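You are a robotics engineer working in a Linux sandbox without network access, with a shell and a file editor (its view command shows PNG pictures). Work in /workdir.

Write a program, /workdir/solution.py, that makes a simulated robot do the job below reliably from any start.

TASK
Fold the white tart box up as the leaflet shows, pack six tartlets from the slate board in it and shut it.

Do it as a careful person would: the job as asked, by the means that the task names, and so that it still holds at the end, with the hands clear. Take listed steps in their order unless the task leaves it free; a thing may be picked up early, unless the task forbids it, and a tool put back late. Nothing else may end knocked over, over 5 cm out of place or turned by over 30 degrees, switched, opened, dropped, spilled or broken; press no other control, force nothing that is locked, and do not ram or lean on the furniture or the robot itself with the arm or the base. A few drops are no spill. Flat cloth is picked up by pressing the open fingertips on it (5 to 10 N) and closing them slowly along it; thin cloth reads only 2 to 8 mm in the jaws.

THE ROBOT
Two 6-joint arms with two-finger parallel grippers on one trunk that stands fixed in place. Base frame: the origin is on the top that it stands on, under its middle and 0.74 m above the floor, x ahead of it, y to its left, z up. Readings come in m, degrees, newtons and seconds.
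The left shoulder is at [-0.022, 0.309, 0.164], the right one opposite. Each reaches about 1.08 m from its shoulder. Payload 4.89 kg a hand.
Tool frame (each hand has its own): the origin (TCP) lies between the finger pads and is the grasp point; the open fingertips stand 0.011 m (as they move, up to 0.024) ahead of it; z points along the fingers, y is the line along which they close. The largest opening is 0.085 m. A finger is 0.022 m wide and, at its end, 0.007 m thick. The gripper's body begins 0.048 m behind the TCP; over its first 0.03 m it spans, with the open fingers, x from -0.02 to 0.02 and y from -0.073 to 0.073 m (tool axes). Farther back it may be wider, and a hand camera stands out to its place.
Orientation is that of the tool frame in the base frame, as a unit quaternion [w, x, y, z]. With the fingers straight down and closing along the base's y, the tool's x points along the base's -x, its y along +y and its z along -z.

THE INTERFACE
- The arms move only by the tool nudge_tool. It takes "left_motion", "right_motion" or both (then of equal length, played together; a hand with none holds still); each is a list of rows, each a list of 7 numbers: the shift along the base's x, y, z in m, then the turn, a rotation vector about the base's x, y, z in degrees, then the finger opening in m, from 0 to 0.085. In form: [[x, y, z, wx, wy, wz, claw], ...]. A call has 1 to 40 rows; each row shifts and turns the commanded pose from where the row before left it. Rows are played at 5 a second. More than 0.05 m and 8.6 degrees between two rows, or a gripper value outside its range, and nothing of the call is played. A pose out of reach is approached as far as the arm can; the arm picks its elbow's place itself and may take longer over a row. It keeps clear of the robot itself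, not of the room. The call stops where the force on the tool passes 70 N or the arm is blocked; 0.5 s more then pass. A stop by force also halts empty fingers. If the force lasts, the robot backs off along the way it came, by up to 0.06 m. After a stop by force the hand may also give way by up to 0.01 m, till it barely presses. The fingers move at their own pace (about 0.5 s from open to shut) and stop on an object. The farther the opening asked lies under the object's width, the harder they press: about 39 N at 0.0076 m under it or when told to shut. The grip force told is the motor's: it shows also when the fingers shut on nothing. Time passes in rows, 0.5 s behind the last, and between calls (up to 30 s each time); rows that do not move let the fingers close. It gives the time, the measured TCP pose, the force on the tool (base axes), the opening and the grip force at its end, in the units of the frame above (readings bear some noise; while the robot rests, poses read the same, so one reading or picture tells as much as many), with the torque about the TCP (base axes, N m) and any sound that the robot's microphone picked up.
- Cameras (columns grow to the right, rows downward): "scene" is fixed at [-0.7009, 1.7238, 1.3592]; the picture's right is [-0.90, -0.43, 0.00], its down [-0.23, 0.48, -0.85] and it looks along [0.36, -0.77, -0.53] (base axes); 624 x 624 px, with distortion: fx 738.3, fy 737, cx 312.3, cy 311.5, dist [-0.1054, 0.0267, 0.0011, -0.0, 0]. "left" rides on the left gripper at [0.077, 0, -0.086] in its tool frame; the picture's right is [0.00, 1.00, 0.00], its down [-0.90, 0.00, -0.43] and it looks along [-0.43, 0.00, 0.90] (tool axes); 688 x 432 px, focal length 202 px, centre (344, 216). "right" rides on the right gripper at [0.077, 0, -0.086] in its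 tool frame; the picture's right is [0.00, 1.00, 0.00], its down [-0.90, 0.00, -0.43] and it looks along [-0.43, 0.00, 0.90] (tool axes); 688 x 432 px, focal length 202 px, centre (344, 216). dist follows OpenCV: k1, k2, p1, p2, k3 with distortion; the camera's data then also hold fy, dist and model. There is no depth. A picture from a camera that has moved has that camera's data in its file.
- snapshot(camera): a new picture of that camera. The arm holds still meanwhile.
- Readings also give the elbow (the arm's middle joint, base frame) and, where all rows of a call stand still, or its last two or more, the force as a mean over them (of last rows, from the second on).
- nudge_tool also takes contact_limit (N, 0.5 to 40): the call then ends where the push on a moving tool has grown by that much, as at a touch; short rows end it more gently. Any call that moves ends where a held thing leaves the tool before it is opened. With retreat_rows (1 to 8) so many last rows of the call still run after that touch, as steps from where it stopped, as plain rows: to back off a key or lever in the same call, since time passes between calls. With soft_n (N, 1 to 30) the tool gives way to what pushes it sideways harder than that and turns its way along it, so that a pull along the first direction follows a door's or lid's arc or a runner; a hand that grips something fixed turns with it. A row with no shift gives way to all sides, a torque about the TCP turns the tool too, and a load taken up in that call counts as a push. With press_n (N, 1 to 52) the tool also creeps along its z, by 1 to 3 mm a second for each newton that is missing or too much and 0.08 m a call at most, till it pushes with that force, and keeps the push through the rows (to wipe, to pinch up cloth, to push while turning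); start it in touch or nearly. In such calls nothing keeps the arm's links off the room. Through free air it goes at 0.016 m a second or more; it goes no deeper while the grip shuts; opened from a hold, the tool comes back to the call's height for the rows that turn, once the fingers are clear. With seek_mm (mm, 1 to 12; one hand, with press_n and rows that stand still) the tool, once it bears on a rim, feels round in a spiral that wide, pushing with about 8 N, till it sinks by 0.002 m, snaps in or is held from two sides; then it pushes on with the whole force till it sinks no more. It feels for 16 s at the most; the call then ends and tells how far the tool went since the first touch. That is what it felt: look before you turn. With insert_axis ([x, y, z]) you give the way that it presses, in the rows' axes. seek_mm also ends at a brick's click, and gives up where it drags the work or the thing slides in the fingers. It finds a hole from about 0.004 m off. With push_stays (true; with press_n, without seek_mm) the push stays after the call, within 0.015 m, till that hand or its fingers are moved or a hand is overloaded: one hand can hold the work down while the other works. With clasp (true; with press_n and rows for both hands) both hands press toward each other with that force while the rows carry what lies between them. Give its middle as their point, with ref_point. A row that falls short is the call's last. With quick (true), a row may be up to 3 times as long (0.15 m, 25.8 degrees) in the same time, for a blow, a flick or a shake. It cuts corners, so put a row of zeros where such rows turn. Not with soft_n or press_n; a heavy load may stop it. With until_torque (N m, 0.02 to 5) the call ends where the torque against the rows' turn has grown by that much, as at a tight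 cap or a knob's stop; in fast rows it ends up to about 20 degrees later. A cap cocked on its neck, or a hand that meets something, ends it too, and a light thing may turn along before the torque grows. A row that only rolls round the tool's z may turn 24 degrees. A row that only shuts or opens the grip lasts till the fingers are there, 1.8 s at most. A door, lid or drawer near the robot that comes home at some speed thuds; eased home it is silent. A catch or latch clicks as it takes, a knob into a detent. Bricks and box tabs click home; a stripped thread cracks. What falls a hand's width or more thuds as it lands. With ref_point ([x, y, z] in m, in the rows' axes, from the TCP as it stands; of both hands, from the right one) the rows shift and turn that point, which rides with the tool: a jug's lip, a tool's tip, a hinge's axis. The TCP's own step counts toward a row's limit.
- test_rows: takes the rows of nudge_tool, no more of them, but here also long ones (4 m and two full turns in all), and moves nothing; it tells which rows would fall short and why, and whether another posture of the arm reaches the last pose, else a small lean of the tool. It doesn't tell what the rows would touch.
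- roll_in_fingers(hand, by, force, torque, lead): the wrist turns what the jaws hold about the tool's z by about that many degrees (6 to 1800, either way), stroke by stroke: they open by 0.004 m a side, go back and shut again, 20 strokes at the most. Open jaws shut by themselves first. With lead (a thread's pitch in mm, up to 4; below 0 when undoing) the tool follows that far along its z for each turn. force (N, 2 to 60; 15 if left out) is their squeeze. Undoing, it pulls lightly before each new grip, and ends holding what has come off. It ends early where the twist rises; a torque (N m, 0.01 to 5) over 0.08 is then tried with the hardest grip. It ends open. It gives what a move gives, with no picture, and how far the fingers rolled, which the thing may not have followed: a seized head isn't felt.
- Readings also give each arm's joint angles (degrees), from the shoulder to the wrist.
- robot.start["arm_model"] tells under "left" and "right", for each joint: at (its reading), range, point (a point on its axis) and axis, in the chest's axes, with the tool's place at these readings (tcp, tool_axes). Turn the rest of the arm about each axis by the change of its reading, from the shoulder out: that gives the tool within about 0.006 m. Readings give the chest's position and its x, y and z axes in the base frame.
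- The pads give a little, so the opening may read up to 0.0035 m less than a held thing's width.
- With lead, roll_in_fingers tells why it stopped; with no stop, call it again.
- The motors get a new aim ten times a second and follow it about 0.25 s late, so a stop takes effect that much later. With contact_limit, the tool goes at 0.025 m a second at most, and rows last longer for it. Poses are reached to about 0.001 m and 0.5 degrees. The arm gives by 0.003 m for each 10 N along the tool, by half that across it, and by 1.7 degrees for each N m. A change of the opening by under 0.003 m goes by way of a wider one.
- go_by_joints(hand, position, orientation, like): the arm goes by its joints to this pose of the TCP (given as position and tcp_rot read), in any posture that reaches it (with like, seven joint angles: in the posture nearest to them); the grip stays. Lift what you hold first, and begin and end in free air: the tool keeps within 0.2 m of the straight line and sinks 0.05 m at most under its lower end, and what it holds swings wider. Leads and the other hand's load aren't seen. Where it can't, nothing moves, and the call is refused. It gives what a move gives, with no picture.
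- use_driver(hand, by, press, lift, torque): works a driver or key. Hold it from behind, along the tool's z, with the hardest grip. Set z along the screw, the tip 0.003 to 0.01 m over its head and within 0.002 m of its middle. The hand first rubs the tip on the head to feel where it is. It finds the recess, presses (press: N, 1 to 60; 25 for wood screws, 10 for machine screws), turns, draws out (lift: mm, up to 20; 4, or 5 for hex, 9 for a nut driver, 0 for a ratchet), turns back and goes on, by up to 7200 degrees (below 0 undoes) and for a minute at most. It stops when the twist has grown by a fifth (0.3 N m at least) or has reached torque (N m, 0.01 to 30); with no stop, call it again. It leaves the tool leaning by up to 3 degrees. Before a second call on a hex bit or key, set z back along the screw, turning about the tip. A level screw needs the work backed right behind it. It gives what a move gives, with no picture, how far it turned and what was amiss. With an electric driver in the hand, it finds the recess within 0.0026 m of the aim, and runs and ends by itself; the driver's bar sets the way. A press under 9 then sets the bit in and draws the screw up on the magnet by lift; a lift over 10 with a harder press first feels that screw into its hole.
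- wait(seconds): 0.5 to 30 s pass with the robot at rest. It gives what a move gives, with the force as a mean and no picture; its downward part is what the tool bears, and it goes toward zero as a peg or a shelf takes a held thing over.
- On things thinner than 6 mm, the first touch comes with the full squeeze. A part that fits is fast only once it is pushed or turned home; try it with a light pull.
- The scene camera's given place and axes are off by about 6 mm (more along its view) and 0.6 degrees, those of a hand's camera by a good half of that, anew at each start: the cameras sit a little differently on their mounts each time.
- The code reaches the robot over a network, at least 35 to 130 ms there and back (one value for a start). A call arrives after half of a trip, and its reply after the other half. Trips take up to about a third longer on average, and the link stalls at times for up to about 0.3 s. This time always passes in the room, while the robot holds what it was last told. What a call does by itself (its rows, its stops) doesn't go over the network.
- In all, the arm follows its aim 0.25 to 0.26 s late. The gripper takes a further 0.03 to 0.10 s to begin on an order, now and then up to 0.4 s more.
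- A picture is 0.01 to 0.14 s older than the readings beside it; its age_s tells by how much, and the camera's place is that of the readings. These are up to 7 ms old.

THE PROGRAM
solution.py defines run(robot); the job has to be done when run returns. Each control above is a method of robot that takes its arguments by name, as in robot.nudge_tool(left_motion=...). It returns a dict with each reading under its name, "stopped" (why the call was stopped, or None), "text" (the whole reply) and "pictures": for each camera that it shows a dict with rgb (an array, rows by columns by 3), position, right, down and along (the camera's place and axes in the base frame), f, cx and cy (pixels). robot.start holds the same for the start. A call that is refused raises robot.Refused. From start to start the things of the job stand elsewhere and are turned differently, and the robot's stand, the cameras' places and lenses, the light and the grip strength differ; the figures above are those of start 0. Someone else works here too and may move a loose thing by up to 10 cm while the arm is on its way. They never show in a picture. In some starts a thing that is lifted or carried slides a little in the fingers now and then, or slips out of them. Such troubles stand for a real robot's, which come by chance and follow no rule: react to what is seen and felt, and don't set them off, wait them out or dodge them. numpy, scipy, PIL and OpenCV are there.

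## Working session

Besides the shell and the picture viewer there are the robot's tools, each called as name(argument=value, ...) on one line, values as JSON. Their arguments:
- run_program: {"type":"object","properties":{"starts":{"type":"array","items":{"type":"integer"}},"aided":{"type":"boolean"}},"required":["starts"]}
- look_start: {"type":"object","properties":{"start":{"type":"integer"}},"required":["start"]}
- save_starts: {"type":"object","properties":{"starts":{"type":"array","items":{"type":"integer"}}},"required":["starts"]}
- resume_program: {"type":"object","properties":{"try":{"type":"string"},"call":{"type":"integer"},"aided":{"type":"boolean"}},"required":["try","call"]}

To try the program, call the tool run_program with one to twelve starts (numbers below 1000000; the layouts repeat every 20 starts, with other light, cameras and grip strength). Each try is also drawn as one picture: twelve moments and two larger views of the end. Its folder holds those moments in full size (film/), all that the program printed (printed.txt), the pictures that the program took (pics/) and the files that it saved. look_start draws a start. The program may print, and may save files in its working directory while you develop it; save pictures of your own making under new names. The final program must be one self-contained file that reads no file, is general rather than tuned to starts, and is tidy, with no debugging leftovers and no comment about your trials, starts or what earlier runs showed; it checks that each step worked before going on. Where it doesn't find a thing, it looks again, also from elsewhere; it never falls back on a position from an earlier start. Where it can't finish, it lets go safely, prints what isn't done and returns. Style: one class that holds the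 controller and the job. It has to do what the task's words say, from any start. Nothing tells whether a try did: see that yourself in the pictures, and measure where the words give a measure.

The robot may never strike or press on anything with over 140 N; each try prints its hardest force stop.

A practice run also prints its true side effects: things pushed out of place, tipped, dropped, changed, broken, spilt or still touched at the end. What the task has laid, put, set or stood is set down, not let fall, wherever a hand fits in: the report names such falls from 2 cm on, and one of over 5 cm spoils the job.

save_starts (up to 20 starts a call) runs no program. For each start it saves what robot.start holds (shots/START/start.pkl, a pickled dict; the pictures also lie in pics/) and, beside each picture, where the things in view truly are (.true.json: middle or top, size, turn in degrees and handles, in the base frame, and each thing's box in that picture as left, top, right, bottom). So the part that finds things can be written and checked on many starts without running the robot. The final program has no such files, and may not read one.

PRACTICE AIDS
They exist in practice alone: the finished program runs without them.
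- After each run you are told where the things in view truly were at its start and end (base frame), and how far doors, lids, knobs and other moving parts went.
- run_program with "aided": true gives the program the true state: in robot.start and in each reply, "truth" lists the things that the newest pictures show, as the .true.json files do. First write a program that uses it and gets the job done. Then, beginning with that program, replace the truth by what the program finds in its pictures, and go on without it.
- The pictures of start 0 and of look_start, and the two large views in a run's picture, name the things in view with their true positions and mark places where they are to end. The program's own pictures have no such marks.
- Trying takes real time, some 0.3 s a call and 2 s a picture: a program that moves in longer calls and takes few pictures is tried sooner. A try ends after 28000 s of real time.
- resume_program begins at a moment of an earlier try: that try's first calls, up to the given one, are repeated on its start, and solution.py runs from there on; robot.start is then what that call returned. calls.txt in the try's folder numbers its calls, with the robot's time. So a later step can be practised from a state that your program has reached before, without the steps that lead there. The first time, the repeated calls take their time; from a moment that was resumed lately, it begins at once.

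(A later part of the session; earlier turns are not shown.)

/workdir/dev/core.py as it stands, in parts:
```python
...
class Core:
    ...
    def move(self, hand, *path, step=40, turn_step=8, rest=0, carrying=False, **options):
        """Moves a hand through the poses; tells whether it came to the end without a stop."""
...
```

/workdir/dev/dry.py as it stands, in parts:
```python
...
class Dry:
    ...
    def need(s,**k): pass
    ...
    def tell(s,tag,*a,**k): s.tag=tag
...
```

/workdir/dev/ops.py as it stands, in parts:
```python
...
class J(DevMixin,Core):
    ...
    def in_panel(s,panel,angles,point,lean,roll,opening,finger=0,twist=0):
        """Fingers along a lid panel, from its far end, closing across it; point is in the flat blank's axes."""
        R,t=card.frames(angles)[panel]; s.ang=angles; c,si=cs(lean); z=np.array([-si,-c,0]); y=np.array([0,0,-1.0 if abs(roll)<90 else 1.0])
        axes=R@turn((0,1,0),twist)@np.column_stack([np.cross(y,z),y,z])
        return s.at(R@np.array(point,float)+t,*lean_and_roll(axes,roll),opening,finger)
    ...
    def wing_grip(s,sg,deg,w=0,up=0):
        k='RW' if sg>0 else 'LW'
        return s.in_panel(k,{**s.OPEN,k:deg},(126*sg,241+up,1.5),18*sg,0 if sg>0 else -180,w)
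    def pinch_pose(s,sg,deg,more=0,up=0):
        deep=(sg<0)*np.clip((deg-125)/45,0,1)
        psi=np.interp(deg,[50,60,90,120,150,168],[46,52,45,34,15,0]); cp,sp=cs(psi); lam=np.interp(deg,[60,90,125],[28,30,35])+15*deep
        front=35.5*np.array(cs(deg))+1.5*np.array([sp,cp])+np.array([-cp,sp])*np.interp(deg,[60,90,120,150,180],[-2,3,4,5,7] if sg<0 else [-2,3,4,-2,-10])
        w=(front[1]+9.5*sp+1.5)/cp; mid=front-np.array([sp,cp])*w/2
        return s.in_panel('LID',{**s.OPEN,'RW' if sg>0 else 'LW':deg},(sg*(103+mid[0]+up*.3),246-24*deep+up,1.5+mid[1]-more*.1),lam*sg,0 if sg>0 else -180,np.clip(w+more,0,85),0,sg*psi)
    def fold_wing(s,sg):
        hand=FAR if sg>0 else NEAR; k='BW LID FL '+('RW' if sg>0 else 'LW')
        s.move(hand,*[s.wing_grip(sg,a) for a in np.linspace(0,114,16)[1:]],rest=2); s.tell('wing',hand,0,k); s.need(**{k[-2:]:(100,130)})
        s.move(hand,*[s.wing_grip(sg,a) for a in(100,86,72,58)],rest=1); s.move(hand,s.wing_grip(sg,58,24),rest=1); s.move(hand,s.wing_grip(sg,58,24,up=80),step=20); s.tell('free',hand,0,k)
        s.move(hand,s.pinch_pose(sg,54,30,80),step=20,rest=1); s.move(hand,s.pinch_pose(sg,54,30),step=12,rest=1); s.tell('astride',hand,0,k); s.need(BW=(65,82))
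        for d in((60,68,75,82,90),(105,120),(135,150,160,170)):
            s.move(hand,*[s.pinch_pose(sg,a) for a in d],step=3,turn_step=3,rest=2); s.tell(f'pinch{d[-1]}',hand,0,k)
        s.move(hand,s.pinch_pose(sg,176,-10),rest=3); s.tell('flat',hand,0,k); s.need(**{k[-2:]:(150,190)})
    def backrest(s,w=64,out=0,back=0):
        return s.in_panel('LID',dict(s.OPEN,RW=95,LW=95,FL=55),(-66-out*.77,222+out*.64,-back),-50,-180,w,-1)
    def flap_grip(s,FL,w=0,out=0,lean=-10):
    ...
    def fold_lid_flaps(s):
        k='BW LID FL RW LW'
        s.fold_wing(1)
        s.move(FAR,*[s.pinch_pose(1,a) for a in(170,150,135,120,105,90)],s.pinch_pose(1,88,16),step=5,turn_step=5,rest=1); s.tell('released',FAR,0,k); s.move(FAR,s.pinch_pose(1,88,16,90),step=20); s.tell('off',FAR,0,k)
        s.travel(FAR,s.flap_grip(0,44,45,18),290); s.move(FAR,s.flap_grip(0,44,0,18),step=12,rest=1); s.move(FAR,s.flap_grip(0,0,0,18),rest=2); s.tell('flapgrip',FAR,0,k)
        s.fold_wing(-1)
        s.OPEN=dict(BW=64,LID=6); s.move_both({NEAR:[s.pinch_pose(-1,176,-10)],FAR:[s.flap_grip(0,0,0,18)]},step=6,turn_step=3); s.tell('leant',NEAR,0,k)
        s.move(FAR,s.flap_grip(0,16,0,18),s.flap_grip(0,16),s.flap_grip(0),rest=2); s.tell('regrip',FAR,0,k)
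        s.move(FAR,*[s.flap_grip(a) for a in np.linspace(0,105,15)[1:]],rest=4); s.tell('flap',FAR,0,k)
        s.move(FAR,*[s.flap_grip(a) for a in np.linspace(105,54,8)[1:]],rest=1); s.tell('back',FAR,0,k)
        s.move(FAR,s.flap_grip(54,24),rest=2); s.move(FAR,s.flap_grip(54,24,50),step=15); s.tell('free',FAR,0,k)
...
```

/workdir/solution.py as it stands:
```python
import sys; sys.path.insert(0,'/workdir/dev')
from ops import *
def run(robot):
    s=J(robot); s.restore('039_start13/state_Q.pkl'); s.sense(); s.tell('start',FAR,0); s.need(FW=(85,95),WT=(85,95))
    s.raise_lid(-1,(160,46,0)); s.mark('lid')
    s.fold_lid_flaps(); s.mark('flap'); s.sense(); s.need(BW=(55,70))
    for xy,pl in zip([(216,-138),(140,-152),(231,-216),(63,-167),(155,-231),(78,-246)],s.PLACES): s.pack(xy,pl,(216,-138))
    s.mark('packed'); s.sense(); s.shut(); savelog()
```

```bash
cd /workdir; cat dev/dv.py dev/card.py dev/dry.py; cat dev/lib.py | head -140; cat runs/028_start13/solution.py; cat runs/039_start13/solution.py; cat runs/023_start13/solution.py
```

```text
import sys; sys.path.insert(0,'/workdir/dev')
from core import *
import pickle, model
from PIL import Image
from lib import SHORT
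PIV={'RS':(106.5,0),'LS':(-106.5,0),'FW':(0,-81.5),'BW':(0,81.5)}
class DevMixin:
    ncall=0; stage=''; worst=None
    def parts(s):
        o={}
        for t in s.truth:
            if 'now' in t:
                k=SHORT.get(t['name'][15:],t['name'])
                if s.mirror[1]<0 and k in('RS','LS','RF','LF','RB','LB','LW','RW'): k={'R':'L','L':'R'}[k[0]]+k[1]
                o[k]=t
        return o
    @property
    def truth(s): return s.reply.get('truth',[])
    def truebox(s):
        b=[t for t in s.truth if t['name']=='white tart box'][0]
        c=np.array(b['centre'][:2])*1000*s.mirror[:2]; yaw=b['yaw'] if s.mirror[1]>0 else (360-b['yaw'])%360-180
        P=s.parts(); A=[(0,0)];Bq=[c]
        for k,v in PIV.items():
            if k in P: A.append(v);Bq.append(np.array(P[k]['pivot'][:2])*1000*s.mirror[:2])
        A=np.array([spin(a,yaw) for a in A]);Bq=np.array(Bq)
        a=A-A.mean(0);q=Bq-Bq.mean(0)
        d=np.degrees((a[:,0]*q[:,1]-a[:,1]*q[:,0]).sum()/((a*a).sum()+50**2))
        return np.array([*(Bq.mean(0)-spin(A.mean(0),d)),yaw+d]),b
    def sense(s): s.box=s.truebox()[0]
    def send(s,hand,part,rows,options):
        super().send(hand,part,rows,options); s.ncall+=1
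        st=s.reply['stopped']
        if st and not('contact_limit' in options and 'changed by' in st): print('   !!',s.ncall,hand,st[:110])
        ex=[l for l in s.reply['text'].split('\n') if l and not l.startswith(('left','right','time_s','chest','head pan','stopped in','stops so'))]
        if ex: print('   ..',s.ncall,' | '.join(e[:120] for e in ex))
        miss=np.linalg.norm(s.measured(hand)[:3]-part[-1][:3])
        if not st and miss>16: print('   !! miss',s.ncall,hand,round(miss))
        other=s.aim[FAR if hand==NEAR else NEAR]
        LOG.append((s.stage,s.ncall,hand,part,other.copy(),s.box.copy()))
    def tell(s,tag,hand=None,f=0,keys=None):
        P=s.parts(); ang=' '.join(f"{k}={P[k]['now']:.0f}" for k in (keys.split() if keys else P) if k in P)
        bx,b=s.truebox(); m=''
        if hand: m=f"{np.round(s.tip(hand,f),1).tolist()} F{np.round(s.force(hand),1).tolist()} w{s.measured(hand)[6]:.1f}"
        print(f"{s.ncall}:{tag}",m,ang,np.round(bx,1).tolist(),f"tilt{b['tilt']}" if b['tilt'] else '')
    def need(s,**rng):
        P=s.parts()
        for k,(a,b) in rng.items():
            if k in P and not a<=P[k]['now']<=b: savelog(); raise Trouble(f'{k} {P[k]["now"]}')
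    def snap(s,cam,name=None):
        r=s.robot.snapshot(camera=s.side.get(cam,cam)); s.ncall+=1
        s.reply=dict(s.reply,truth=r.get('truth',[]))
        if name: pickle.dump(r,open(name+'.pkl','wb')); Image.fromarray(r['pictures'][s.side.get(cam,cam)]['rgb']).save(name+'.png')
        return r
    def mark(s,name):
        pickle.dump(dict(aim=s.aim,box=s.box,mirror=s.mirror),open(f'state_{name}.pkl','wb')); print(f'== {name} at call {s.ncall}'); s.stage=name
    def restore(s,path):
        d=pickle.load(open('/workdir/runs/'+path,'rb')); s.face(d['mirror'][1]<0); s.aim=d['aim']; s.box=d['box']
LOG=[]
def savelog(): pickle.dump(LOG,open('log.pkl','wb'))
from core import *
def _panels():
    P={'base':(None,None,None,[(-106.5,-81.5),(106.5,-81.5),(106.5,81.5),(-106.5,81.5)])}
    band=lambda u,a,b:[(-u,a),(u,a),(u,b),(-u,b)]
    P['FW']=('base',(0,-81.5),(0,-1),band(106.5,-126.7,-81.5))
    P['WT']=('FW',(0,-126.7),(0,-1),band(106.5,-133.4,-126.7))
    P['IW']=('WT',(0,-133.4),(0,-1),band(103,-175,-133.4))
    P['BW']=('base',(0,81.5),(0,1),band(106.5,81.5,126.7))
    P['LID']=('BW',(0,126.7),(0,1),band(103,126.7,280))
    P['FL']=('LID',(0,280),(0,1),[(-97,280),(97,280),(87,316),(-87,316)])
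    for s,n in((1,'R'),(-1,'L')):
        m=lambda pts:[(s*u,v) for u,v in pts]
        P[n+'S']=('base',(s*106.5,0),(s,0),m([(106.5,-78.2),(151.7,-78.2),(151.7,78.2),(106.5,78.2)]))
        P[n+'F']=(n+'S',(0,-78.2),(0,-1),m([(109,-78.2),(109,-135.5),(141,-135.5),(150.5,-120.5),(150.5,-78.2)]))
        P[n+'B']=(n+'S',(0,78.2),(0,1),m([(109,78.2),(109,128.8),(141,128.8),(150.5,113.8),(150.5,78.2)]))
        P[n+'W']=('LID',(s*103,0),(s,0),m([(103,133),(120,140),(133,155),(138.5,173),(138.5,259),(103,272)]))
    return P
PANELS=_panels()
def frames(ang):
    T={}
    for n,(par,h,o,_) in PANELS.items():
        if par is None: R=turn((1,0,0),ang.get(n,0)); h=np.array([0,-83,0.]); T[n]=(R,h-R@h); continue
        R=turn((o[1],-o[0],0),ang.get(n,0)); h=np.array([*h,1.5]); Rp,tp=T[par]
        T[n]=(Rp@R,Rp@(h-R@h)+tp)
    return T
import cv2
def _grid(poly):
    poly=np.array(poly,np.float32); lo,hi=poly.min(0),poly.max(0)
    g=[(u,v) for u in np.linspace(lo[0],hi[0],int((hi[0]-lo[0])/6)+2) for v in np.linspace(lo[1],hi[1],int((hi[1]-lo[1])/6)+2) if cv2.pointPolygonTest(poly,(float(u),float(v)),True)>-0.1]
    return np.column_stack([g,np.full(len(g),1.5)])
GRID={n:_grid(p[3]) for n,p in PANELS.items()}
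def cloud(box,ang,names=None):
    T=frames(ang); out={}
    for n in names or PANELS:
        X=GRID[n]@T[n][0].T+T[n][1]; out[n]=X@turn(UP,box[2]).T+[box[0],box[1],0]
    return out
def handboxes(w):
    t=tip_offset(w,0)[2]; B=[]
    for s in(1,-1):
        B+=[('pad',11,(s*w/2,s*(w/2+7)),(t-37.5,t)),('plate',11,(s*(w/2+7),s*(w/2+12)),(t-48,t-7)),('knuckle',15,(s*w/2,s*(w/2+32)),(t-66,t-44))]
    k=62+w*11/85
    B+=[('links',20,(-k,k),(-95,-55)),('palm',20,(-35,35),(-60,-48)),('body',38,(-38,38),(-200,-80))]
    out=[(n,np.array([0,sum(y)/2,sum(z)/2]),np.array([x,abs(y[1]-y[0])/2,abs(z[1]-z[0])/2])) for n,x,y,z in B]
    return out+[('cam',np.array([83,0,-102]),np.array([20,21,20])),('arm',np.array([50,0,-122]),np.array([30,18,12])),('box',np.array([-43,0,-105]),np.array([10,20,20]))]
def handgap(pose,C,skip=()):
    R=attitude(pose); best=(1e9,)
    for pn,X in C.items():
        L=(X-pose[:3])@R
        for n,c,h in handboxes(pose[6]):
            if (pn,n) in skip or ('*',n) in skip or (pn,'*') in skip: continue
            d=np.abs(L-c)-h; g=(np.linalg.norm(np.maximum(d,0),axis=1)+np.minimum(d.max(1),0)).min()-1.5
            if g<best[0]: best=(round(float(g),1),pn,n)
    return best
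def tablegap(pose):
    R=attitude(pose); return min((round(float(pose[2]+(R@c)[2]-np.abs(R[2])@h),1),n) for n,c,h in handboxes(pose[6]) if n!='pad')
import sys; sys.path.insert(0,'/workdir/dev')
from an import *
import ops,dv
class Dry:
    """Kinematic stand-in: mix in ahead of the job class."""
    def __init__(s,robot=None):
        s.mirror=np.ones(3); s.side={NEAR:'left',FAR:'right'}; s.reply={'stopped':None}; s.rows=[]; s.box=np.array([106,195,0.])
        s.aim={NEAR:np.array([230,190,110,0,0,-90,0.]),FAR:np.array([150,50,150,0,0,90,0.])}; s.tag=''
    def restore(s,path): d=pickle.load(open('/workdir/runs/'+path,'rb')); s.aim=d['aim']; s.box=d['box']
    def measured(s,hand): return s.aim[hand].copy() if not hasattr(s,'last') or s.last[0]!=hand else s.last[1].copy()
    def force(s,hand): return np.array([10.,10,3])
    def sense(s): pass
    def need(s,**k): pass
    def face(s,m): pass
    def tell(s,tag,*a,**k): s.tag=tag
    def mark(s,name): s.stage=name
    def snap(s,*a): pass
    def piv(s): pass
    cardcheck=1; truth=[]
    def reading(s,*a): return 0
    def catch_edge(s,hand,P,R,out,k,want=10): s.travel(hand,P(R+7,0,2,10),120); s.move(hand,P(R+7,0,2,-1)); return 0,-1
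    def send(s,hand,part,rows,options):
        s.ncall+=1; s.last=(hand,part[-1]); import inspect
        fn=[f.function for f in inspect.stack(0)[2:7] if f.function not in('move','<module>','run','settle','dry')][::-1]
        s.rows.append((s.stage+':'+'/'.join(fn),hand,part,s.aim[FAR if hand==NEAR else NEAR].copy(),s.box.copy(),dict(getattr(s,'ang',{}))))
def report(s,limit=10):
    out={}
    for name,hand,part,other,box,ang in s.rows:
        if ang and hasattr(s,'cardcheck'):
            C=card.cloud(box,dict(RS=90,LS=90,RF=90,LF=90,RB=90,LB=90,FW=90,WT=90,IW=90,**ang))
            for h,p in((hand,part[-1]),('other',other)):
                g=card.handgap(p,C,skip=[('*','pad'),('*','plate')])
                key=('card',name.split('/')[0],g[1],g[2])
                if g[0]<min(limit,5) and g[0]<out.get(key,(999,))[0]: out[key]=(g[0],h,' '.join(f'{k}{v:.0f}' for k,v in ang.items()))
        O=sph(FAR if hand==NEAR else NEAR,other)
        for p in part[1::2]+[part[-1]]:
            x=sph(hand,p)
            m={'ik':-999} if x is None else dict(x[1],NF=model.gap(x[0],O[0])[0]*1e3-8 if O else -999)
            for k,v in m.items():
                key=(name.split('/')[0],hand,k)
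                if v<limit and v<out.get(key,(999,))[0]: out[key]=(round(v),np.round(p).astype(int).tolist())
    for k,v in out.items(): print(*k,*v)
if __name__=='__main__':
    import importlib.util
    spec=importlib.util.spec_from_file_location('sol','/workdir/solution.py'); m=importlib.util.module_from_spec(spec); spec.loader.exec_module(m)
    made=[]
    class D(Dry,m.J):
        def __init__(s,r): Dry.__init__(s); made.append(s)
    model.LEAFSIDE=int(sys.argv[2]) if len(sys.argv)>2 else 1; m.print=ops.print=lambda *a:None; m.J=D; m.savelog=lambda:None; m.run(None); report(made[0],int(sys.argv[1]) if len(sys.argv)>1 else 10); print(made[0].ncall,'calls')
import numpy as np, pickle, json, time
from scipy.spatial.transform import Rotation as Rot
from PIL import Image
np.set_printoptions(precision=4, suppress=True, linewidth=160)

def unit(v):
    v=np.asarray(v,float); return v/np.linalg.norm(v)
def rot(axis,deg):
    return Rot.from_rotvec(unit(axis)*np.radians(deg)).as_matrix()
def frame(z,y):
    z=unit(z); y=np.asarray(y,float); y=unit(y-z*(y@z)); return np.column_stack([np.cross(y,z),y,z])
def frame_zx(z,x):
    z=unit(z); x=np.asarray(x,float); x=unit(x-z*(x@z)); return np.column_stack([x,np.cross(z,x),z])
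def q2R(q): return Rot.from_quat([q[1],q[2],q[3],q[0]]).as_matrix()
def R2q(R):
    q=Rot.from_matrix(R).as_quat(); return [float(q[3]),float(q[0]),float(q[1]),float(q[2])]

class Dev:
    def __init__(s,robot):
        s.r=robot; s.last=robot.start; s.cmd={}; s.grip={}; s.n=0
        for h in('left','right'):
            s.cmd[h]=s.pose(h); s.grip[h]=min(0.085,max(0,s.last[h+'_grip_width']))
    def pose(s,h):
        return np.array(s.last[h+'_position'],float), q2R(s.last[h+'_tcp_rot'])
    def show(s,tag=''):
        r=s.last
        print(f"[{tag}] t={r.get('time_s')} stopped={r.get('stopped')}")
        for h in('left','right'):
            if h+'_position' in r:
                print('   ',h,r[h+'_position'],'F',r.get(h+'_ft_force'),'w',r.get(h+'_grip_width'),'gf',r.get(h+'_gripper_force'),'q',r.get(h+'_joint angles'))
    def rows(s,h,wps,step=0.04,ang=7.5):
        p,R=s.cmd[h]; g=s.grip[h]; out=[]
        for wp in wps:
            p2,R2,g2=wp[:3]
            p2=p if p2 is None else np.asarray(p2,float); R2=R if R2 is None else R2; g2=g if g2 is None else g2
            w=np.degrees(Rot.from_matrix(R2@R.T).as_rotvec()); d=p2-p
            n=wp[3] if len(wp)>3 else 1
            n=max(n,int(np.ceil(np.linalg.norm(d)/step)),int(np.ceil(np.linalg.norm(w)/ang)))
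            for k in range(n): out.append([*map(float,d/n),*map(float,w/n),float(g+(g2-g)*(k+1)/n)])
            p,R,g=p2,R2,g2
        return out,(p,R),g
    def move(s,h,wps,step=0.04,ang=7.5,**kw):
        rows,end,g=s.rows(h,wps,step,ang)
        for i in range(0,len(rows),40):
            s.last=s.r.nudge_tool(**{h+'_motion':rows[i:i+40]},**kw); s.n+=1
            if s.last['stopped']:
                s.cmd[h]=s.pose(h); s.grip[h]=g; return s.last
        s.cmd[h]=end; s.grip[h]=g
        return s.last
    def joints(s,h,p,R,like=None):
        kw={} if like is None else {'like':[float(v) for v in like]}
        s.last=s.r.go_by_joints(hand=h,position=[float(v) for v in p],orientation=R2q(R),**kw); s.n+=1
        s.cmd[h]=s.pose(h); return s.last
    def snap(s,cam,name=None):
        r=s.r.snapshot(camera=cam); s.n+=1
        pic=r['pictures'][cam]
        if name:
            Image.fromarray(pic['rgb']).save(name+'.png')
            pickle.dump(r,open(name+'.pkl','wb'))
        return r

import cv2
def project(pic,P):
    d=np.asarray(P,float)-pic['position']
    x=d@pic['right'];y=d@pic['down'];z=d@pic['along']
    z=np.maximum(z,1e-4); x=x/z;y=y/z
    if 'dist' in pic:
        k1,k2,p1,p2,k3=pic['dist']; r2=x*x+y*y; k=1+k1*r2+k2*r2*r2+k3*r2**3
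        x,y=x*k+2*p1*x*y+p2*(r2+2*x*x), y*k+p1*(r2+2*y*y)+2*p2*x*y
    return np.stack([pic['cx']+pic['f']*x,pic['cy']+pic.get('fy',pic['f'])*y],-1)
def ortho(pic,c,yaw,ur,vr,z=0.003,res=0.0005):
    u=np.arange(ur[0],ur[1],res); v=np.arange(vr[1],vr[0],-res)
    U,V=np.meshgrid(u,v); cy,sy=np.cos(np.radians(yaw)),np.sin(np.radians(yaw))
    P=np.stack([c[0]+cy*U-sy*V,c[1]+sy*U+cy*V,np.full_like(U,z)],-1)
    m=project(pic,P).astype(np.float32)-0.5
    return cv2.remap(pic['rgb'],m[...,0],m[...,1],cv2.INTER_CUBIC)

SHORT={'right side':'RS','left side':'LS','right front ear':'RF','left front ear':'LF','right back ear':'RB','left back ear':'LB','front wall':'FW','wall top':'WT','inner wall':'IW','back wall':'BW','lid':'LID','lid flap':'FL','left lid wing':'LW','right lid wing':'RW'}
def tstr(r):
    o=[]
    for t in r.get('truth',[]):
        n=t['name']
        if n=='white tart box': o.insert(0,f"box{t['centre']} yaw{t['yaw']} tilt{t['tilt']}")
        elif 'now' in t: o.append(f"{SHORT.get(n[15:],n)}={t['now']:.0f}")
    return o[0]+' '+' '.join(sorted(o[1:])) if o else ''
def boxpose(r):
    b=[t for t in r['truth'] if t['name']=='white tart box'][0]
    return np.array([*b['centre'][:2],0.]), b['yaw']
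def say(d,tag,h=None):
    r=d.last; s=f"[{tag}] t={r.get('time_s')}"
    if r.get('stopped'): s+=f" STOP({r['stopped'][:60]})"
    for hh in ([h] if h else ('left','right')):
        if hh+'_position' in r: s+=f" {hh[0]}:{r[hh+'_position']} F{r.get(hh+'_ft_force')} w{r.get(hh+'_grip_width')}"
    for k in r:
        if 'sound' in k or 'heard' in k or 'micro' in k: s+=f' {k}:{r[k]}'
    print(s,'|',tstr(r))

def tipdepth(w): return float(np.interp(w,[0,0.02,0.04,0.06,0.085],[0.024,0.0242,0.0225,0.019,0.011]))

EU,EV,EZ=np.eye(3)
def lean(y,*tilts):
    """hand pointing down with its y along the given box direction, then its top leaned toward each (direction, deg)"""
    R=frame(-EZ,y)
    for dvec,deg in tilts: R=rot(np.cross(EZ,dvec),deg)@R
    return R
class BoxDev(Dev):
    def setbox(s,c=None,yaw=None):
        if c is None: c,yaw=boxpose(s.last)
        s.c=np.array([c[0],c[1],0.]); s.B=rot([0,0,1],yaw)
    def wp(s,tip,R,w,f=0,n=1):
        Rw=s.B@R
        return (s.c+s.B@(np.array(tip,float)/1000)-Rw@np.array([0,f*w/2,tipdepth(w)]),Rw,w,n)
    def tip(s,h,f=0):
        p,R=s.pose(h); w=s.last[h+'_grip_width']
        return np.round(s.B.T@(p+R@np.array([0,f*w/2,tipdepth(w)])-s.c)*1000,1)
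    def tell(s,tag,h,f=0,keys=None):
        r=s.last; F=r.get(h+'_mean force',r.get(h+'_ft_force')); F=np.round(s.B.T@F,1)
        ts=tstr(r).split(); ang=[x for x in ts if '=' in x and (keys is None or x.split('=')[0] in keys)]
        extra=[l for l in r['text'].split('\n') if not l.startswith(('left','right','time_s','chest','head pan'))]
        b=[t for t in r['truth'] if t['name']=='white tart box'][0]
        print(f"{s.n}:{tag}",s.tip(h,f),'F',F,'w',r[h+'_grip_width'],' '.join(ang),b['centre'],b['yaw'],b['tilt'],' | '.join(e[:70] for e in extra))
    def sync(s,h): s.cmd[h]=s.pose(h)
    def hold(s,h,uv,R,N=25):
        s.move(h,[s.wp((*uv,70),R,0),s.wp((*uv,10),R,0)])
        s.move(h,[s.wp((*uv,-5),R,0,n=8)],contact_limit=3)
        s.move(h,[(None,None,0,4)],press_n=N,push_stays=True,insert_axis=[0,0,-1]); s.sync(h)
STILL=(None,None,None,3)
def sheet(files,out='/tmp/a.png',cols=2,scale=1.0):
    ims=[Image.open(f).convert('RGB') for f in files]
    w=max(i.width for i in ims);h=max(i.height for i in ims)
    W=Image.new('RGB',(w*cols,h*((len(ims)+cols-1)//cols)))
    for i,im in enumerate(ims): W.paste(im,((i%cols)*w,(i//cols)*h))
    W.resize((int(W.width*scale),int(W.height*scale)),Image.LANCZOS).save(out)
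import sys; sys.path.insert(0,'/workdir/dev')
from ops import *
def run(robot):
    s=J(robot); s.restore('023_start13/state_sides.pkl'); s.stand_back(90); s.sense()
    s.slide(NEAR,[(132,195,5),(130,174,19)],(110,10,22),(10,0),-90); s.sense()
    s.travel(NEAR,s.ear_pose(-1,1,-36,LBL,-90,75),110)
    s.hold(FAR,(40,-50),(0,-30),90,20); s.sense()
    s.fold_ear(NEAR,-1,1,LBL,-90); s.stand_back(90); s.sense(); s.mark('LB')
    s.slide(NEAR,[(132,195,5),(110,205,-10)],(110,-10,22),(10,0),-90); s.sense()
    s.travel(NEAR,s.ear_pose(1,1,-36,RBL,-90,75),110)
    s.hold(FAR,(70,-105),(10,-30),180,20); s.sense(); s.mark('held')
    s.fold_ear(NEAR,1,1,RBL,-90); s.sense(); s.mark('RB')
    s.fold_ear(NEAR,-1,-1,LFL,-90); s.stand_back(90); s.sense(); s.mark('LF')
    s.hold(NEAR,(-50,20),(10,-20),45,20); s.sense()
    s.fold_ear(FAR,1,-1,RFL,90); s.stand_back(90); s.lift(NEAR); s.sense(); s.mark('ears')
    s.slide(NEAR,(130,205,0),(110,0,22),(10,0),-90); s.sense()
    s.hold(NEAR,(65,40),(28,0),0,35); s.sense(); s.mark('P3')
    s.raise_front(); s.mark('raised')
    s.roll_front(); s.mark('rolled'); savelog()
import sys; sys.path.insert(0,'/workdir/dev')
from ops import *
def run(robot):
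    s=J(robot); s.restore('031_start13/state_raised.pkl'); s.sense(); s.roll_front()
    s.lock_roll(); s.mark('locked')
    G=((45,-78.2,14),(10,0),180)
    s.move(FAR,s.at((45,-78.2,60),*G[1:],30),step=15); s.move(FAR,s.at(*G,30),step=12); s.move(FAR,s.at(*G,0),rest=2)
    s.lift(NEAR,100)
    s.carry(FAR,[(155,130,4),(157,75,2),(157,28,0)],*G); s.sense(); s.mark('Q')
    s.raise_lid(); s.mark('lid'); s.crease_lid(); s.mark('creased')
    s.turn_wing(1); s.mark('rw1'); s.pinch_wing(1); s.mark('rw2')
    s.carry(FAR,[(157,50,0)],*G); s.sense()
    s.travel(NEAR,s.wing_grip(-1,0,70,up=85),260); s.move(NEAR,s.wing_grip(-1,0,70),s.wing_grip(-1,0,30),s.wing_grip(-1,0),step=12,rest=3); s.tell('lw',NEAR,0,'BW LID LW')
    s.turn_wing(-1); s.mark('lw1'); s.pinch_wing(-1); s.mark('lw2'); s.fold_flap(); s.mark('flap'); savelog()
import sys; sys.path.insert(0,'/workdir/dev')
from ops import *
def run(robot):
    s=J(robot); s.restore('020_start13/state_placed.pkl')
    s.hold(FAR,(0,-52),(8,-25),90,35); s.sense()
    s.fold_side(1); s.lift(FAR); s.sense()
    s.slide(NEAR,(106,195,0),(110,10,22),(10,0),-90); s.sense(); s.mark('right')
    s.hold(FAR,(20,-52),(18,-20),45,35); s.sense()
    s.fold_side(-1); s.mark('sides'); savelog()
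```

```bash
cd /workdir; cat runs/050_start13/printed.txt | tail -40; cat dev/model.py dev/an.py; ls runs | tr '\n' ' '
```

```text
0:start [43.3, -78.7, 14.1] F[1.9, 0.3, 0.2] w9.8 RF=90 WT=90 IW=90 FW=90 RS=89 LID=0 RW=0 FL=0 RB=85 LS=89 [158.7, 29.9, -0.6] 
1:tilted [44.0, -85.7, 14.0] F[0.1, 0.0, -0.1] w9.8 BW=-17 LID=-10 FL=-1 [158.9, 19.3, -0.1] tilt26
6:beside [-173.0, 194.4, 88.5] F[-0.7, 0.7, -0.1] w60.6 BW=-8 LW=-1 [158.6, 19.0, -0.4] tilt27
8:slot [-112.2, 195.5, 88.8] F[-2.5, 0.9, 0.8] w9.6 LID=-5 LW=-1 [168.0, 25.0, -5.6] tilt26
9:level [-113.6, 164.5, 106.3] F[-0.8, 1.4, -1.1] w10.1 LID=11 FL=-1 LW=2 [158.7, 30.7, -0.4] tilt2
10:up [-124.2, 84.6, 162.3] F[-0.5, 1.8, -0.2] w9.5 BW=80 LID=8 FL=-1 LW=2 [160.4, 45.4, 0.3] tilt1
11:held [-126.1, 103.7, 159.8] F[0.7, -0.5, 0.0] w3.5 LID=9 FL=-1 LW=-0 [159.9, 45.2, 0.5] tilt1
13:letgo [43.9, -78.6, 84.3] F[0.4, -0.3, 0.5] w30.4 BW=74 LID=9 FL=-1 LW=-1 [159.6, 45.3, 0.4] tilt1
19:other [126.4, 103.0, 159.2] F[-0.4, 0.3, -0.1] w3.1 BW=74 LID=10 LW=0 RW=-0 [159.2, 44.4, -0.2] tilt1
== lid at call 19
20:wing [92.2, 82.0, 161.5] F[-6.7, -1.2, -0.9] w4.0 BW=73 LID=10 FL=-1 RW=111 [162.3, 45.4, 0.8] tilt1
23:free [115.3, 88.7, 241.1] F[0.8, 0.7, 1.2] w24.0 BW=73 LID=10 FL=-1 RW=57 [159.6, 46.1, 1.1] tilt1
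25:astride [106.9, 96.1, 163.9] F[0.4, 0.3, -1.1] w85.0 BW=73 LID=10 FL=-1 RW=57 [159.6, 45.9, 1.1] tilt1
26:pinch90 [80.7, 88.5, 165.6] F[0.4, 1.4, 0.0] w71.3 BW=74 LID=10 FL=-1 RW=60 [159.6, 44.9, 1.1] tilt1
27:pinch120 [71.9, 91.3, 165.5] F[2.6, 4.1, -1.1] w59.6 BW=73 LID=10 FL=-1 RW=86 [162.3, 49.4, 3.0] tilt1
28:pinch170 [73.2, 98.3, 163.5] F[-11.6, -0.8, -0.0] w36.3 BW=74 LID=10 FL=3 RW=110 [165.6, 51.9, 3.2] 
29:flat [73.7, 98.8, 163.4] F[-12.9, -1.8, -0.3] w36.3 BW=74 LID=10 FL=2 RW=110 [166.1, 52.2, 3.1] 
Traceback (most recent call last):
  File "solution.py", line 6, in run
    s.fold_lid_flaps(); s.mark('flap'); s.sense(); s.need(BW=(55,70))
    ~~~~~~~~~~~~~~~~^^
  File "/workdir/dev/ops.py", line 158, in fold_lid_flaps
    s.fold_wing(1)
    ~~~~~~~~~~~^^^
  File "/workdir/dev/ops.py", line 151, in fold_wing
    s.move(hand,s.pinch_pose(sg,176,-10),rest=3); s.tell('flat',hand,0,k); s.need(**{k[-2:]:(150,190)})
                                                                           ~~~~~~^^^^^^^^^^^^^^^^^^^^^^
  File "/workdir/dev/dv.py", line 48, in need
    if k in P and not a<=P[k]['now']<=b: savelog(); raise Trouble(f'{k} {P[k]["now"]}')
                                                    ^^^^^^^^^^^^^^^^^^^^^^^^^^^^^^^^^^^
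core.Trouble: RW 109.8
from lib import *
RANGE=np.array([[-170,170],[-95,112],[2,164],[-66,273],[-170,170],[-175,175]],float)
MIR=np.diag([1.,-1,1])
def ik(side,p,R,flip=1):
    """side +1 left, -1 right. returns q (6, deg), key points dict or None"""
    if side<0: p=MIR@p; R=MIR@R@MIR
    b=np.array([0.06,0.42,0.164]); a=R[:,2]; w=p-0.242*a; d=w-b; rho=np.hypot(d[0],d[1])
    if rho<0.135: return None
    phi=np.arctan2(d[1],d[0])+np.arcsin(0.134/rho)
    f=np.array([np.cos(phi),np.sin(phi),0]); n=np.array([-f[1],f[0],0])
    e=np.cross(a,n)
    if np.linalg.norm(e)<1e-6: return None
    e=flip*unit(e); w1=w-0.1*e
    r,h=(w1-b)@f,w1[2]-b[2]; L=np.hypot(r,h)
    c3=(L*L-0.425**2-0.392**2)/(2*0.425*0.392)
    if abs(c3)>1: return None
    q3=np.arccos(c3); q2=np.arctan2(r,h)-np.arctan2(0.392*np.sin(q3),0.425+0.392*np.cos(q3))
    q4=np.degrees(q2+q3-np.arctan2(e@f,e[2]))+90; q4=(q4+76)%360-76
    q5=180-np.degrees(np.arctan2(a@np.cross(n,e),a@n)); q5=(q5+180)%360-180
    q6=np.degrees(np.arctan2(-R[:,0]@np.cross(-a,e),-R[:,0]@e))
    q=np.array([-np.degrees(phi),np.degrees(q2),np.degrees(q3),q4,q5,q6])
    S=b-0.138*n; E=S+0.425*(np.sin(q2)*f+np.cos(q2)*EZ)
    caps=[(b*[1,1,0]+[0,0,0.03],b+[0,0,0.02],0.07),(b,S-0.01*n,0.06),(S,E,0.055),(E-0.01*n,E+0.131*n,0.06),
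          (E+0.131*n,w1+0.127*n,0.042),(w1+0.145*n,w1,0.042),(w1-0.015*e,w,0.042),(w-0.015*a,p-0.11*a,0.04)]
    if side<0: caps=[(MIR@x,MIR@y,r) for x,y,r in caps]
    return q,caps
def handcaps(p,R,w):
    t=tipdepth(w); T=lambda x,y,z: p+R@np.array([x,y,z])
    out=[]
    ky=0.054+0.015*w/0.085; kz=-0.067-0.018*(w/0.085)**1.3
    for s in(1,-1):
        out+=[(T(0,s*(w/2+0.004),t-0.009),T(0,s*(w/2+0.006),t-0.04),0.0095),(T(0,s*(w/2+0.021),t-0.052),T(0,s*(ky-0.004),kz),0.013)]
    out+=[(T(0,0,-0.07),T(0,0,-0.1),0.03),(T(0.083,0,-0.1),T(0.04,0,-0.12),0.018),(T(-0.04,0,-0.095),T(-0.04,0,-0.115),0.018)]
    return out
def spheres(caps):
    P=[];Rr=[];I=[]
    for i,(x,y,r) in enumerate(caps):
        k=max(2,int(np.linalg.norm(y-x)/(0.7*r))+2)
        P.append(np.linspace(x,y,k));Rr+= [r]*k; I+=[i]*k
    return np.vstack(P),np.array(Rr),np.array(I)
def gap(A,B):
    D=np.linalg.norm(A[0][:,None]-B[0][None],axis=2)-A[1][:,None]-B[1][None]
    i,j=np.unravel_index(D.argmin(),D.shape); return D[i,j],A[2][i],B[2][j]
def mastgap(S):
    P,r,I=S; rr=np.hypot(P[:,0],P[:,1])
    g1=np.hypot(np.maximum(rr-0.06,0),np.maximum(P[:,2]-0.105,0))-r
    g2=rr-0.03-r
    g=np.minimum(g1,g2); i=g.argmin(); return g[i],I[i]
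def leafgap(S):
    P,r,I=S; G=[]
    for sg,x0,ymax in((1,0.284+0.1*np.clip(P[:,1]-0.134,-0.2,0.06),0.44),(-1,-0.072+0*P[:,1],0.24),(-1,-0.088+0*P[:,1],0.36)):
        n=unit([-0.91*sg,0,0.42]); d=P.copy(); d[:,0]-=x0; up=d@unit([0.42*sg,0,0.91]); side=np.maximum(P[:,1]-ymax,0)
        if LEAFSIDE*sg<0: continue
        G.append(np.sqrt(np.maximum(d@n,0)**2+np.maximum(up-0.29,0)**2+side**2)+np.minimum(d@n,0)*(up<0.29)*(side==0)-r)
    g=np.min(G,0); i=g.argmin(); return g[i],I[i]
LEAFSIDE=0
def margins(near=None,far=None):
    out={};SS={}
    for nm,s,pose in(('N',1,near),('F',-1,far)):
        if pose is None: continue
        res=ik(s,pose[0],pose[1])
        if res is None: out[nm]='NOIK'; continue
        q,caps=res; hc=handcaps(*pose[:3]); SS[nm]=spheres(caps+hc)
        own=gap(spheres(caps[5:]+hc),spheres(caps[:3])); m=mastgap(SS[nm]); l=leafgap(SS[nm])
        lim=np.minimum(q-RANGE[:,0],RANGE[:,1]-q)
        out[nm]=f"q{np.round(q).astype(int).tolist()}{'!' if lim.min()<3 else ''} own {own[0]*1e3:.0f}({own[1]+5},{own[2]}) mast {m[0]*1e3:.0f}({m[1]}) leaf {l[0]*1e3:.0f}({l[1]})"
    if len(SS)==2: g=gap(SS['N'],SS['F']); out['NF']=f"{g[0]*1e3:.0f}({g[1]},{g[2]})"
    return ' '.join(f'{k}:{v}' for k,v in out.items())
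def bp(c,yaw):
    B=rot(EZ,yaw); c=np.array([*c,0.])
    def wp(tip,R,w,f=0):
        Rw=B@R; return (c+B@(np.array(tip,float)/1000)-Rw@np.array([0,f*w/2,tipdepth(w)]),Rw,w)
    return wp
import sys; sys.path.insert(0,'/workdir/dev')
from core import *; import model, pickle
def M(p): return (p[:3]/1000,attitude(p),p[6]/1000)
def mg(near=None,far=None): return model.margins(None if near is None else M(near),None if far is None else M(far))
if __name__=='__main__':
    L=pickle.load(open(sys.argv[1]+'/log.pkl','rb')); calls=[int(a) for a in sys.argv[2:]]
    for st,n,h,part,other,box in L:
        if n in calls:
            for i in sorted({len(part)//3,2*len(part)//3,len(part)-1}):
                p=part[i]; print(n,i,h,np.round(p).astype(int).tolist(),mg(p,other) if h==NEAR else mg(other,p))
import card
def sph(hand,p):
    res=model.ik(1 if hand==NEAR else -1,*M(p)[:2])
    if res is None: return None
    q,caps=res; hc=model.handcaps(*M(p)); S=model.spheres(caps+hc)
    lim=np.minimum(q-model.RANGE[:,0],model.RANGE[:,1]-q); lim[2]+=5
    own=model.gap(model.spheres(caps[5:]+hc),model.spheres(caps[:3]))[0]*1e3
    return S,dict(own=own-28,mast=model.mastgap(S)[0]*1e3,leaf=model.leafgap(S)[0]*1e3+3,lim=(lim.min()-3)*2,wr=(min(abs(q[4]),180-abs(q[4]))-15)*2)
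class F(Core):
    def __init__(s,box): s.box=np.array(box,float)
def best(hand,make,leans,rolls,others=(),extra=None,top=3,cap=25):
    res=[]
    O=[sph(FAR if hand==NEAR else NEAR,o)[0] for o in others]
    for l in leans:
        for r in rolls:
            worst={}
            for i,p in enumerate(make(l,r)):
                x=sph(hand,p)
                if x is None: worst={'ik':-999}; break
                S,m=x
                if O: m['NF']=min(model.gap(S,o)[0]*1e3 for o in O)-8
                if extra and min(m.values())>-10: m.update(extra(i,p))
                for k,v in m.items(): worst[k]=min(worst.get(k,999),v)
                if min(worst.values())<-25: break
            res.append((min(min(worst.values()),cap)-0.05*np.hypot(*l),l,r,{k:round(v) for k,v in worst.items() if v<40}))
    res.sort(key=lambda x:-x[0]); return [(l,r,m) for _,l,r,m in res[:top]]
LEANS=[(a,b) for a in range(-30,31,10) for b in range(-30,31,10) if np.hypot(a,b)<37]
def earpath(s,sg,end,l,roll,z):
    out=[]
    for deg in(-25,20,60,100,145):
        c,si=cs(deg); along=np.array([-sg*si,end*c]); back=np.array([sg*c,end*si]); b=spin(back,-roll)
        half=1.5+abs(b[0])*11+abs(b[1])*11
        out.append(s.at((*(np.array([106.5*sg,78.2*end])+along*32+back*half),z),l,roll))
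    return out
ROLLS={NEAR:(45,0,-45,-90,-135,-180),FAR:(-45,0,45,90,135,180)}
def holder(s,hand,others,uvs,C,top=2):
    res=[]
    for uv in uvs:
        for l,r,m in best(hand,lambda l,r:[s.at((*uv,3),l,r)],LEANS,ROLLS[hand],others,extra=lambda i,p:{'card':card.handgap(p,C,skip=[('*','pad'),('base','plate'),('FW','plate'),('WT','plate'),('IW','plate'),('BW','plate')])[0]*2},top=1):
            res.append((min(list(m.values())+[25])-0.05*np.hypot(*l),uv,l,r,m))
    res.sort(key=lambda x:-x[0]); return [x[1:] for x in res[:top]]

def earpose(s,sg,end,deg,lean,roll,z=14,r=30):
    R=attitude([0,0,0,*lean,roll]); rise=(46-z)/-R[2,2]
    corners=np.array([R@[x,y*(7 if h==0 else 12),-h] for x in(-11,11) for y in(-1,1) for h in(0,8,rise)])
    c,si=cs(deg); along=np.array([-sg*si,end*c]); back=np.array([sg*c,end*si])
    depth=corners[:,:2]@back; wgt=np.exp(-(depth-depth.min())/2); touch=wgt@corners[:,:2]/wgt.sum()
    return s.at((*(np.array([106.5*sg,78.2*end])+along*(r-touch@along)+back*(1.5-depth.min())),z),lean,roll)
002_start18 003_start11 004_start11 005_start11 006_start11 007_start11 008_start11 009_start4 010_start11 011_start11 012_start11 013_start11 014_start15 014_start5 014_start7 014_start9 015_start11 016_start11 017_start17 018_start17 019_start17 020_start13 021_start13 022_start13 023_start13 024_start13 025_start13 026_start13 027_start13 028_start13 029_start13 030_start13 031_start13 032_start13 033_start13 034_start13 035_start13 036_start13 037_start13 038_start13 039_start13 040_start13 041_start13 042_start13 043_start13 044_start13 045_start13 046_start13 047_start13 048_start13 049_start13 050_start13 
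```

```bash
cd /workdir; python - <<'E'
import re
s=open('dev/ops.py').read()
a=s.index("    def pinch_pose(s"); b=s.index("    def backrest(s")
s=s[:a]+'''    def pinch_pose(s,sg,deg,more=0,up=0):
        deep=(sg<0)*np.clip((deg-125)/45,0,1); lam=32+18*deep
        psi=np.interp(deg,[120,140,170],[28,25,0]); cp,sp=cs(psi); c,si=cs(deg); across=np.array([sp,cp]); inward=np.array([-cp,sp])
        rho=np.interp(deg,[105,135,170],[29,33,35])+15*deep
        corner=min(rho,35.5)*np.array([c,si])+1.5*np.array([si,-c])+inward*max(rho-35.5,0)
        w=(corner[1]+1.5+np.interp(deg,[38,75,95],[10,5,0]))/cp; mid=corner-across*w/2-inward*11*cs(lam)[0]
        return s.in_panel('LID',{**s.OPEN,'RW' if sg>0 else 'LW':deg},(sg*(103+mid[0]+up*.3),240-18*deep+up,1.5+mid[1]),lam*sg,0 if sg>0 else -180,np.clip(w+more,0,85),0,sg*psi)
    def fold_wing(s,sg):
        hand=FAR if sg>0 else NEAR; k='BW LID FL '+('RW' if sg>0 else 'LW')
        s.move(hand,*[s.wing_grip(sg,a) for a in np.linspace(0,114,16)[1:]],rest=2); s.tell('wing',hand,0,k); s.need(**{k[-2:]:(100,130)})
        s.move(hand,*[s.wing_grip(sg,a) for a in(100,86,72,58)],rest=1); s.move(hand,s.wing_grip(sg,58,24),rest=1); s.move(hand,s.wing_grip(sg,58,24,up=80),step=20); s.tell('free',hand,0,k)
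        s.move(hand,s.pinch_pose(sg,38,4,80),step=20,rest=1); s.move(hand,s.pinch_pose(sg,38,4),step=12,rest=1); s.tell('astride',hand,0,k); s.need(BW=(65,82))
        for d in((50,62,75),(85,95),(105,120),(135,150),(160,170)):
            s.move(hand,*[s.pinch_pose(sg,a) for a in d],step=3,turn_step=3,rest=2); s.tell(f'pinch{d[-1]}',hand,0,k)
        s.move(hand,s.pinch_pose(sg,176,-10),rest=8); s.tell('flat',hand,0,k); s.need(**{k[-2:]:(150,190)})
'''+s[b:]
s=s.replace("s.pinch_pose(1,88,16),step=5,turn_step=5,rest=1); s.tell('released',FAR,0,k); s.move(FAR,s.pinch_pose(1,88,16,90),step=20)","s.pinch_pose(1,72,6),step=5,turn_step=5,rest=1); s.tell('released',FAR,0,k); s.move(FAR,s.pinch_pose(1,72,6,90),step=20)")
open('dev/ops.py','w').write(s)
E
python dev/dry.py 4
```

```text
:raise_lid far leaf -6 [206, -67, 35, 10, -28, 181, 0]
lid:fold_lid_flaps far lim 2 [251, 123, 184, -7, -11, -114, 0]
card lid:fold_lid_flaps FL knuckle -2.7 far BW75 LID10 RW176
lid:fold_lid_flaps near mast 2 [48, 122, 184, -5, -12, -108, 0]
card lid:fold_lid_flaps LW knuckle -2.7 near BW75 LID10 LW176
card lid:fold_lid_flaps LW palm -5.1 near BW64 LID6 FL0 RW95
lid:fold_lid_flaps near own 2 [81, 184, 147, -51, 15, -171, 0]
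lid:fold_lid_flaps far leaf -2 [211, 162, 189, -15, -84, 171, 0]
card flap:pack LW palm -5.1 other BW64 LID6 FL54 RW95
card packed:shut LW palm -5.1 other BW64 LID6 FL54 RW95
packed:shut far leaf 4 [209, -32, 49, 10, 0, 180, 28]
card packed:shut LID palm -0.8 near BW64 LID6 RW95 LW95 FL55
card packed:shut FL palm 1.6 far BW70 LID8 FL55 RW95 LW100
card packed:shut LID links -0.8 near BW64 LID6 RW95 LW95 FL55
card packed:shut FL knuckle -0.3 other BW64 LID6 RW95 LW95 FL55
139 calls
```

resume_program(try="039_start13", call=223, aided=true)

```text
start 13: the program ran to its end; ended at 802 s after 161 calls; force stops 0; side effects: tart box lid is still touched; tart box flap is still touched; picture: runs/051_start13/film.png
truly, at the start (base frame, m): white tart box middle [0.066, 0.167, 0.002], turned -11.0 degrees; tartlet middle [0.216, -0.138, 0.021], turned 109.0 degrees; white tart box inside top [0.066, 0.169, 0.003], turned -11.0 degrees; tartlet middle [0.231, -0.216, 0.021], turned 156.0 degrees; tartlet middle [0.155, -0.231, 0.021], turned 62.0 degrees; tartlet middle [0.078, -0.246, 0.021], turned -32.0 degrees; tartlet middle [0.063, -0.167, 0.021], turned -79.0 degrees; tartlet middle [0.14, -0.152, 0.021], turned 15.0 degrees; tart box leaflet middle [0.451, 0.106, 0.133], turned -95.0 degrees; white tart box right front ear middle [0.171, 0.037, 0.002], turned to -0.0 degrees (shut 90.0, open 0.0); white tart box right side middle [0.192, 0.142, 0.002], turned to 0.0 degrees (shut 90.0, open 0.0); slate board middle [0.147, -0.192, 0.006], turned -79.0 degrees; white tart box right back ear middle [0.213, 0.243, 0.002], turned to 0.0 degrees (shut 90.0, open 0.0); white tart box wall top middle [0.04, 0.04, 0.002], turned to -0.0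 degrees (shut 90.0, open 0.0); white tart box inner wall middle [0.035, 0.015, 0.002], turned to 0.0 degrees (shut 90.0, open 0.0); white tart box front wall middle [0.045, 0.065, 0.002], turned to -0.0 degrees (shut 90.0, open 0.0)
truly, at the end (base frame, m): white tart box middle [0.172, 0.041, 0.002], turned 2.0 degrees; white tart box inside top [0.172, 0.043, 0.003], turned 2.0 degrees; tartlet middle [0.112, 0.013, 0.012], turned 31.0 degrees; tartlet middle [0.171, 0.016, 0.012], turned 47.0 degrees; tartlet middle [0.236, 0.019, 0.012], turned -55.0 degrees; white tart box lid flap middle [0.174, -0.024, 0.124], turned to -29.8 degrees (shut 90.0, open 0.0); white tart box wall top middle [0.175, -0.037, 0.047], turned to 87.5 degrees (shut 90.0, open 0.0); white tart box lid middle [0.171, 0.056, 0.078], turned to 70.5 degrees (shut 90.0, open 0.0); white tart box inner wall middle [0.175, -0.034, 0.025], turned to 91.6 degrees (shut 90.0, open 0.0); white tart box front wall middle [0.175, -0.041, 0.024], turned to 89.3 degrees (shut 90.0, open 0.0); white tart box right lid wing middle [0.272, 0.051, 0.063], turned to 95.6 degrees (shut 90.0, open 0.0); white tart box right front ear middle [0.253, -0.034, 0.024], turned to 89.6 degrees (shut 90.0, open 0.0); white tart box back wall middle [0.168, 0.124, 0.024], turned to 85.4 degrees (shut 90.0, open 0.0); white tart box right side middle [0.278, 0.045, 0.024], turned to 89.3 degrees (shut 90.0, open 0.0); white tart box left back ear middle [0.087, 0.116, 0.024], turned to 89.2 degrees (shut 90.0, open 0.0); white tart box left lid wing middle [0.073, 0.043, 0.064], turned to 102.8 degrees (shut 90.0, open 0.0)
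truly, parts that move: white tart box right front ear turns from 90 (shut) to 0 (open) degrees: -0 at the start, -0 to 90 on the way, 89.6 at the end; white tart box right side turns from 90 (shut) to 0 (open) degrees: 0 at the start, 0 to 89.3 on the way, 89.3 at the end; white tart box right back ear turns from 90 (shut) to 0 (open) degrees: 0 at the start, 0 to 90.1 on the way, 89.3 at the end; white tart box wall top turns from 90 (shut) to 0 (open) degrees: -0 at the start, -0 to 90.4 on the way, 87.5 at the end; white tart box inner wall turns from 90 (shut) to 0 (open) degrees: 0 at the start, 0 to 91.9 on the way, 91.6 at the end; white tart box front wall turns from 90 (shut) to 0 (open) degrees: -0 at the start, -0 to 90.5 on the way, 89.3 at the end; white tart box lid turns from 90 (shut) to 0 (open) degrees: 0.2 at the start, -10 to 93 on the way, 70.5 at the end; white tart box right lid wing turns from 90 (shut) to 0 (open) degrees: 0.1 at the start, -0.5 to 168.9 on the way, 95.6 at the end
6 -0.1 -0.2]
   grip 30 0 [217.2, -136.6, 39.5, 0.3, -0.3, 29.9, 46.0] 4.8 [ 0.  -0.1 -0.1]
   over [165.5, 18.5, 38.0, -0.0, -0.3, 45.2, 46.0] 4.7 [ 0.5 -0.3 -0.5]
   set [-0.  -0.3 -0.1] [167.  17.] [[166.0, 18.0, 12.0]]
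   grip 70 24 [82.2, -238.3, 42.0, 8.4, 22.7, 70.3, 45.9] 5.0 [-0.1 -0.  -0.5]
   spot [-0.3 -0.6 -0.9]
   grip 30 0 [217.8, -138.4, 41.3, 0.1, 0.3, 30.4, 46.0] 5.0 [-0.  -0.1 -0.3]
   over [229.8, 16.8, 38.7, -0.2, 0.1, 46.1, 46.0] 4.8 [-1.3  0.9 -0.5]
   set [ 0.   0.3 -0.3] [227.  18.] []
== packed at call 126
132:wall [45.6, -78.5, 25.0] F[-0.0, -1.0, 0.3] w9.6 BW=63 LID=7 FL=54 LW=172 [167.6, 44.0, 1.1] 
133:backrest [-67.8, 134.7, 133.0] F[-0.4, 0.8, -0.2] w64.1 BW=66 LID=6 FL=54 LW=104 [167.6, 44.0, 1.1] 
135:letgo [46.7, -79.1, 83.2] F[0.1, -0.7, -0.5] w27.8 BW=66 LID=6 FL=54 LW=104 [167.8, 43.8, 0.9] 
141:behind [33.3, 141.5, 171.5] F[-0.4, 0.3, 2.6] w75.8 BW=70 LID=7 FL=55 RW=96 LW=104 [168.4, 43.1, 1.0] 
144:nearoff [-145.7, 155.9, 233.2] F[0.5, -0.1, 0.2] w85.0 BW=70 LID=7 FL=55 RW=96 LW=104 [168.4, 43.1, 1.0] 
145:(84, 18, -42) [32.3, 71.1, 179.0] F[0.1, 0.1, 1.1] w76.1 BW=90 LID=10 FL=54 RW=96 LW=104 [168.1, 42.7, 0.7] 
146:(87, 30, -42) [33.0, 30.8, 166.4] F[0.3, 0.5, 1.2] w76.1 BW=91 LID=25 FL=54 RW=96 LW=103 [168.9, 40.7, 0.1] 
147:(89, 50, -33) [31.9, -11.2, 129.1] F[0.6, 0.6, 1.1] w76.1 BW=91 LID=47 FL=54 RW=96 LW=103 [169.1, 39.6, -0.1] 
148:(89, 65, -28) [32.8, -25.3, 100.2] F[-0.3, 0.3, 1.1] w76.1 BW=90 LID=62 FL=54 RW=96 LW=103 [169.1, 39.6, -0.1] 
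153:backstop [-29.7, 94.5, 15.9] F[0.3, 0.0, 0.0] w0.0 BW=90 LID=62 FL=54 RW=96 LW=103 [169.0, 39.7, 0.0] 
== ajar at call 153
154:flapin [33.5, -25.3, 100.4] F[0.1, -4.9, 7.3] w55.1 BW=88 LID=66 FL=60 RW=96 LW=103 [169.3, 39.7, -0.3] 
155:lid76 [33.4, -28.8, 89.0] F[2.0, -8.4, 8.4] w57.3 BW=87 LID=73 FL=51 RW=96 LW=103 [169.3, 39.7, -0.3] 
156:lid79 [33.4, -30.1, 83.3] F[0.5, -10.3, 8.2] w58.5 BW=86 LID=76 FL=46 RW=96 [169.1, 39.7, 0.1] 
   !! 157 far stopped in row 8 (right hand): the held thing left the tool; the commanded pose is now the measured one
158:rolled [35.1, -39.7, 64.6] F[-0.0, -3.2, 2.4] w41.0 BW=88 LID=85 FL=-68 RW=96 LW=103 [170.7, 43.0, 1.8] 
159:down [35.4, -40.8, 45.6] F[-0.1, -2.9, 2.4] w41.0 BW=88 LID=93 FL=-76 RW=96 [170.9, 43.3, 2.1] 
160:faroff [35.2, -40.0, 104.7] F[-0.3, 0.2, 0.9] w40.1 BW=86 LID=70 FL=-31 RW=96 LW=103 [171.7, 41.0, 2.4] 
161:end [-30.3, 112.8, 135.9] F[-0.3, 0.4, 0.2] w0.0 BW=85 LID=70 FL=-30 RW=96 LW=103 [171.6, 40.9, 2.3]
```

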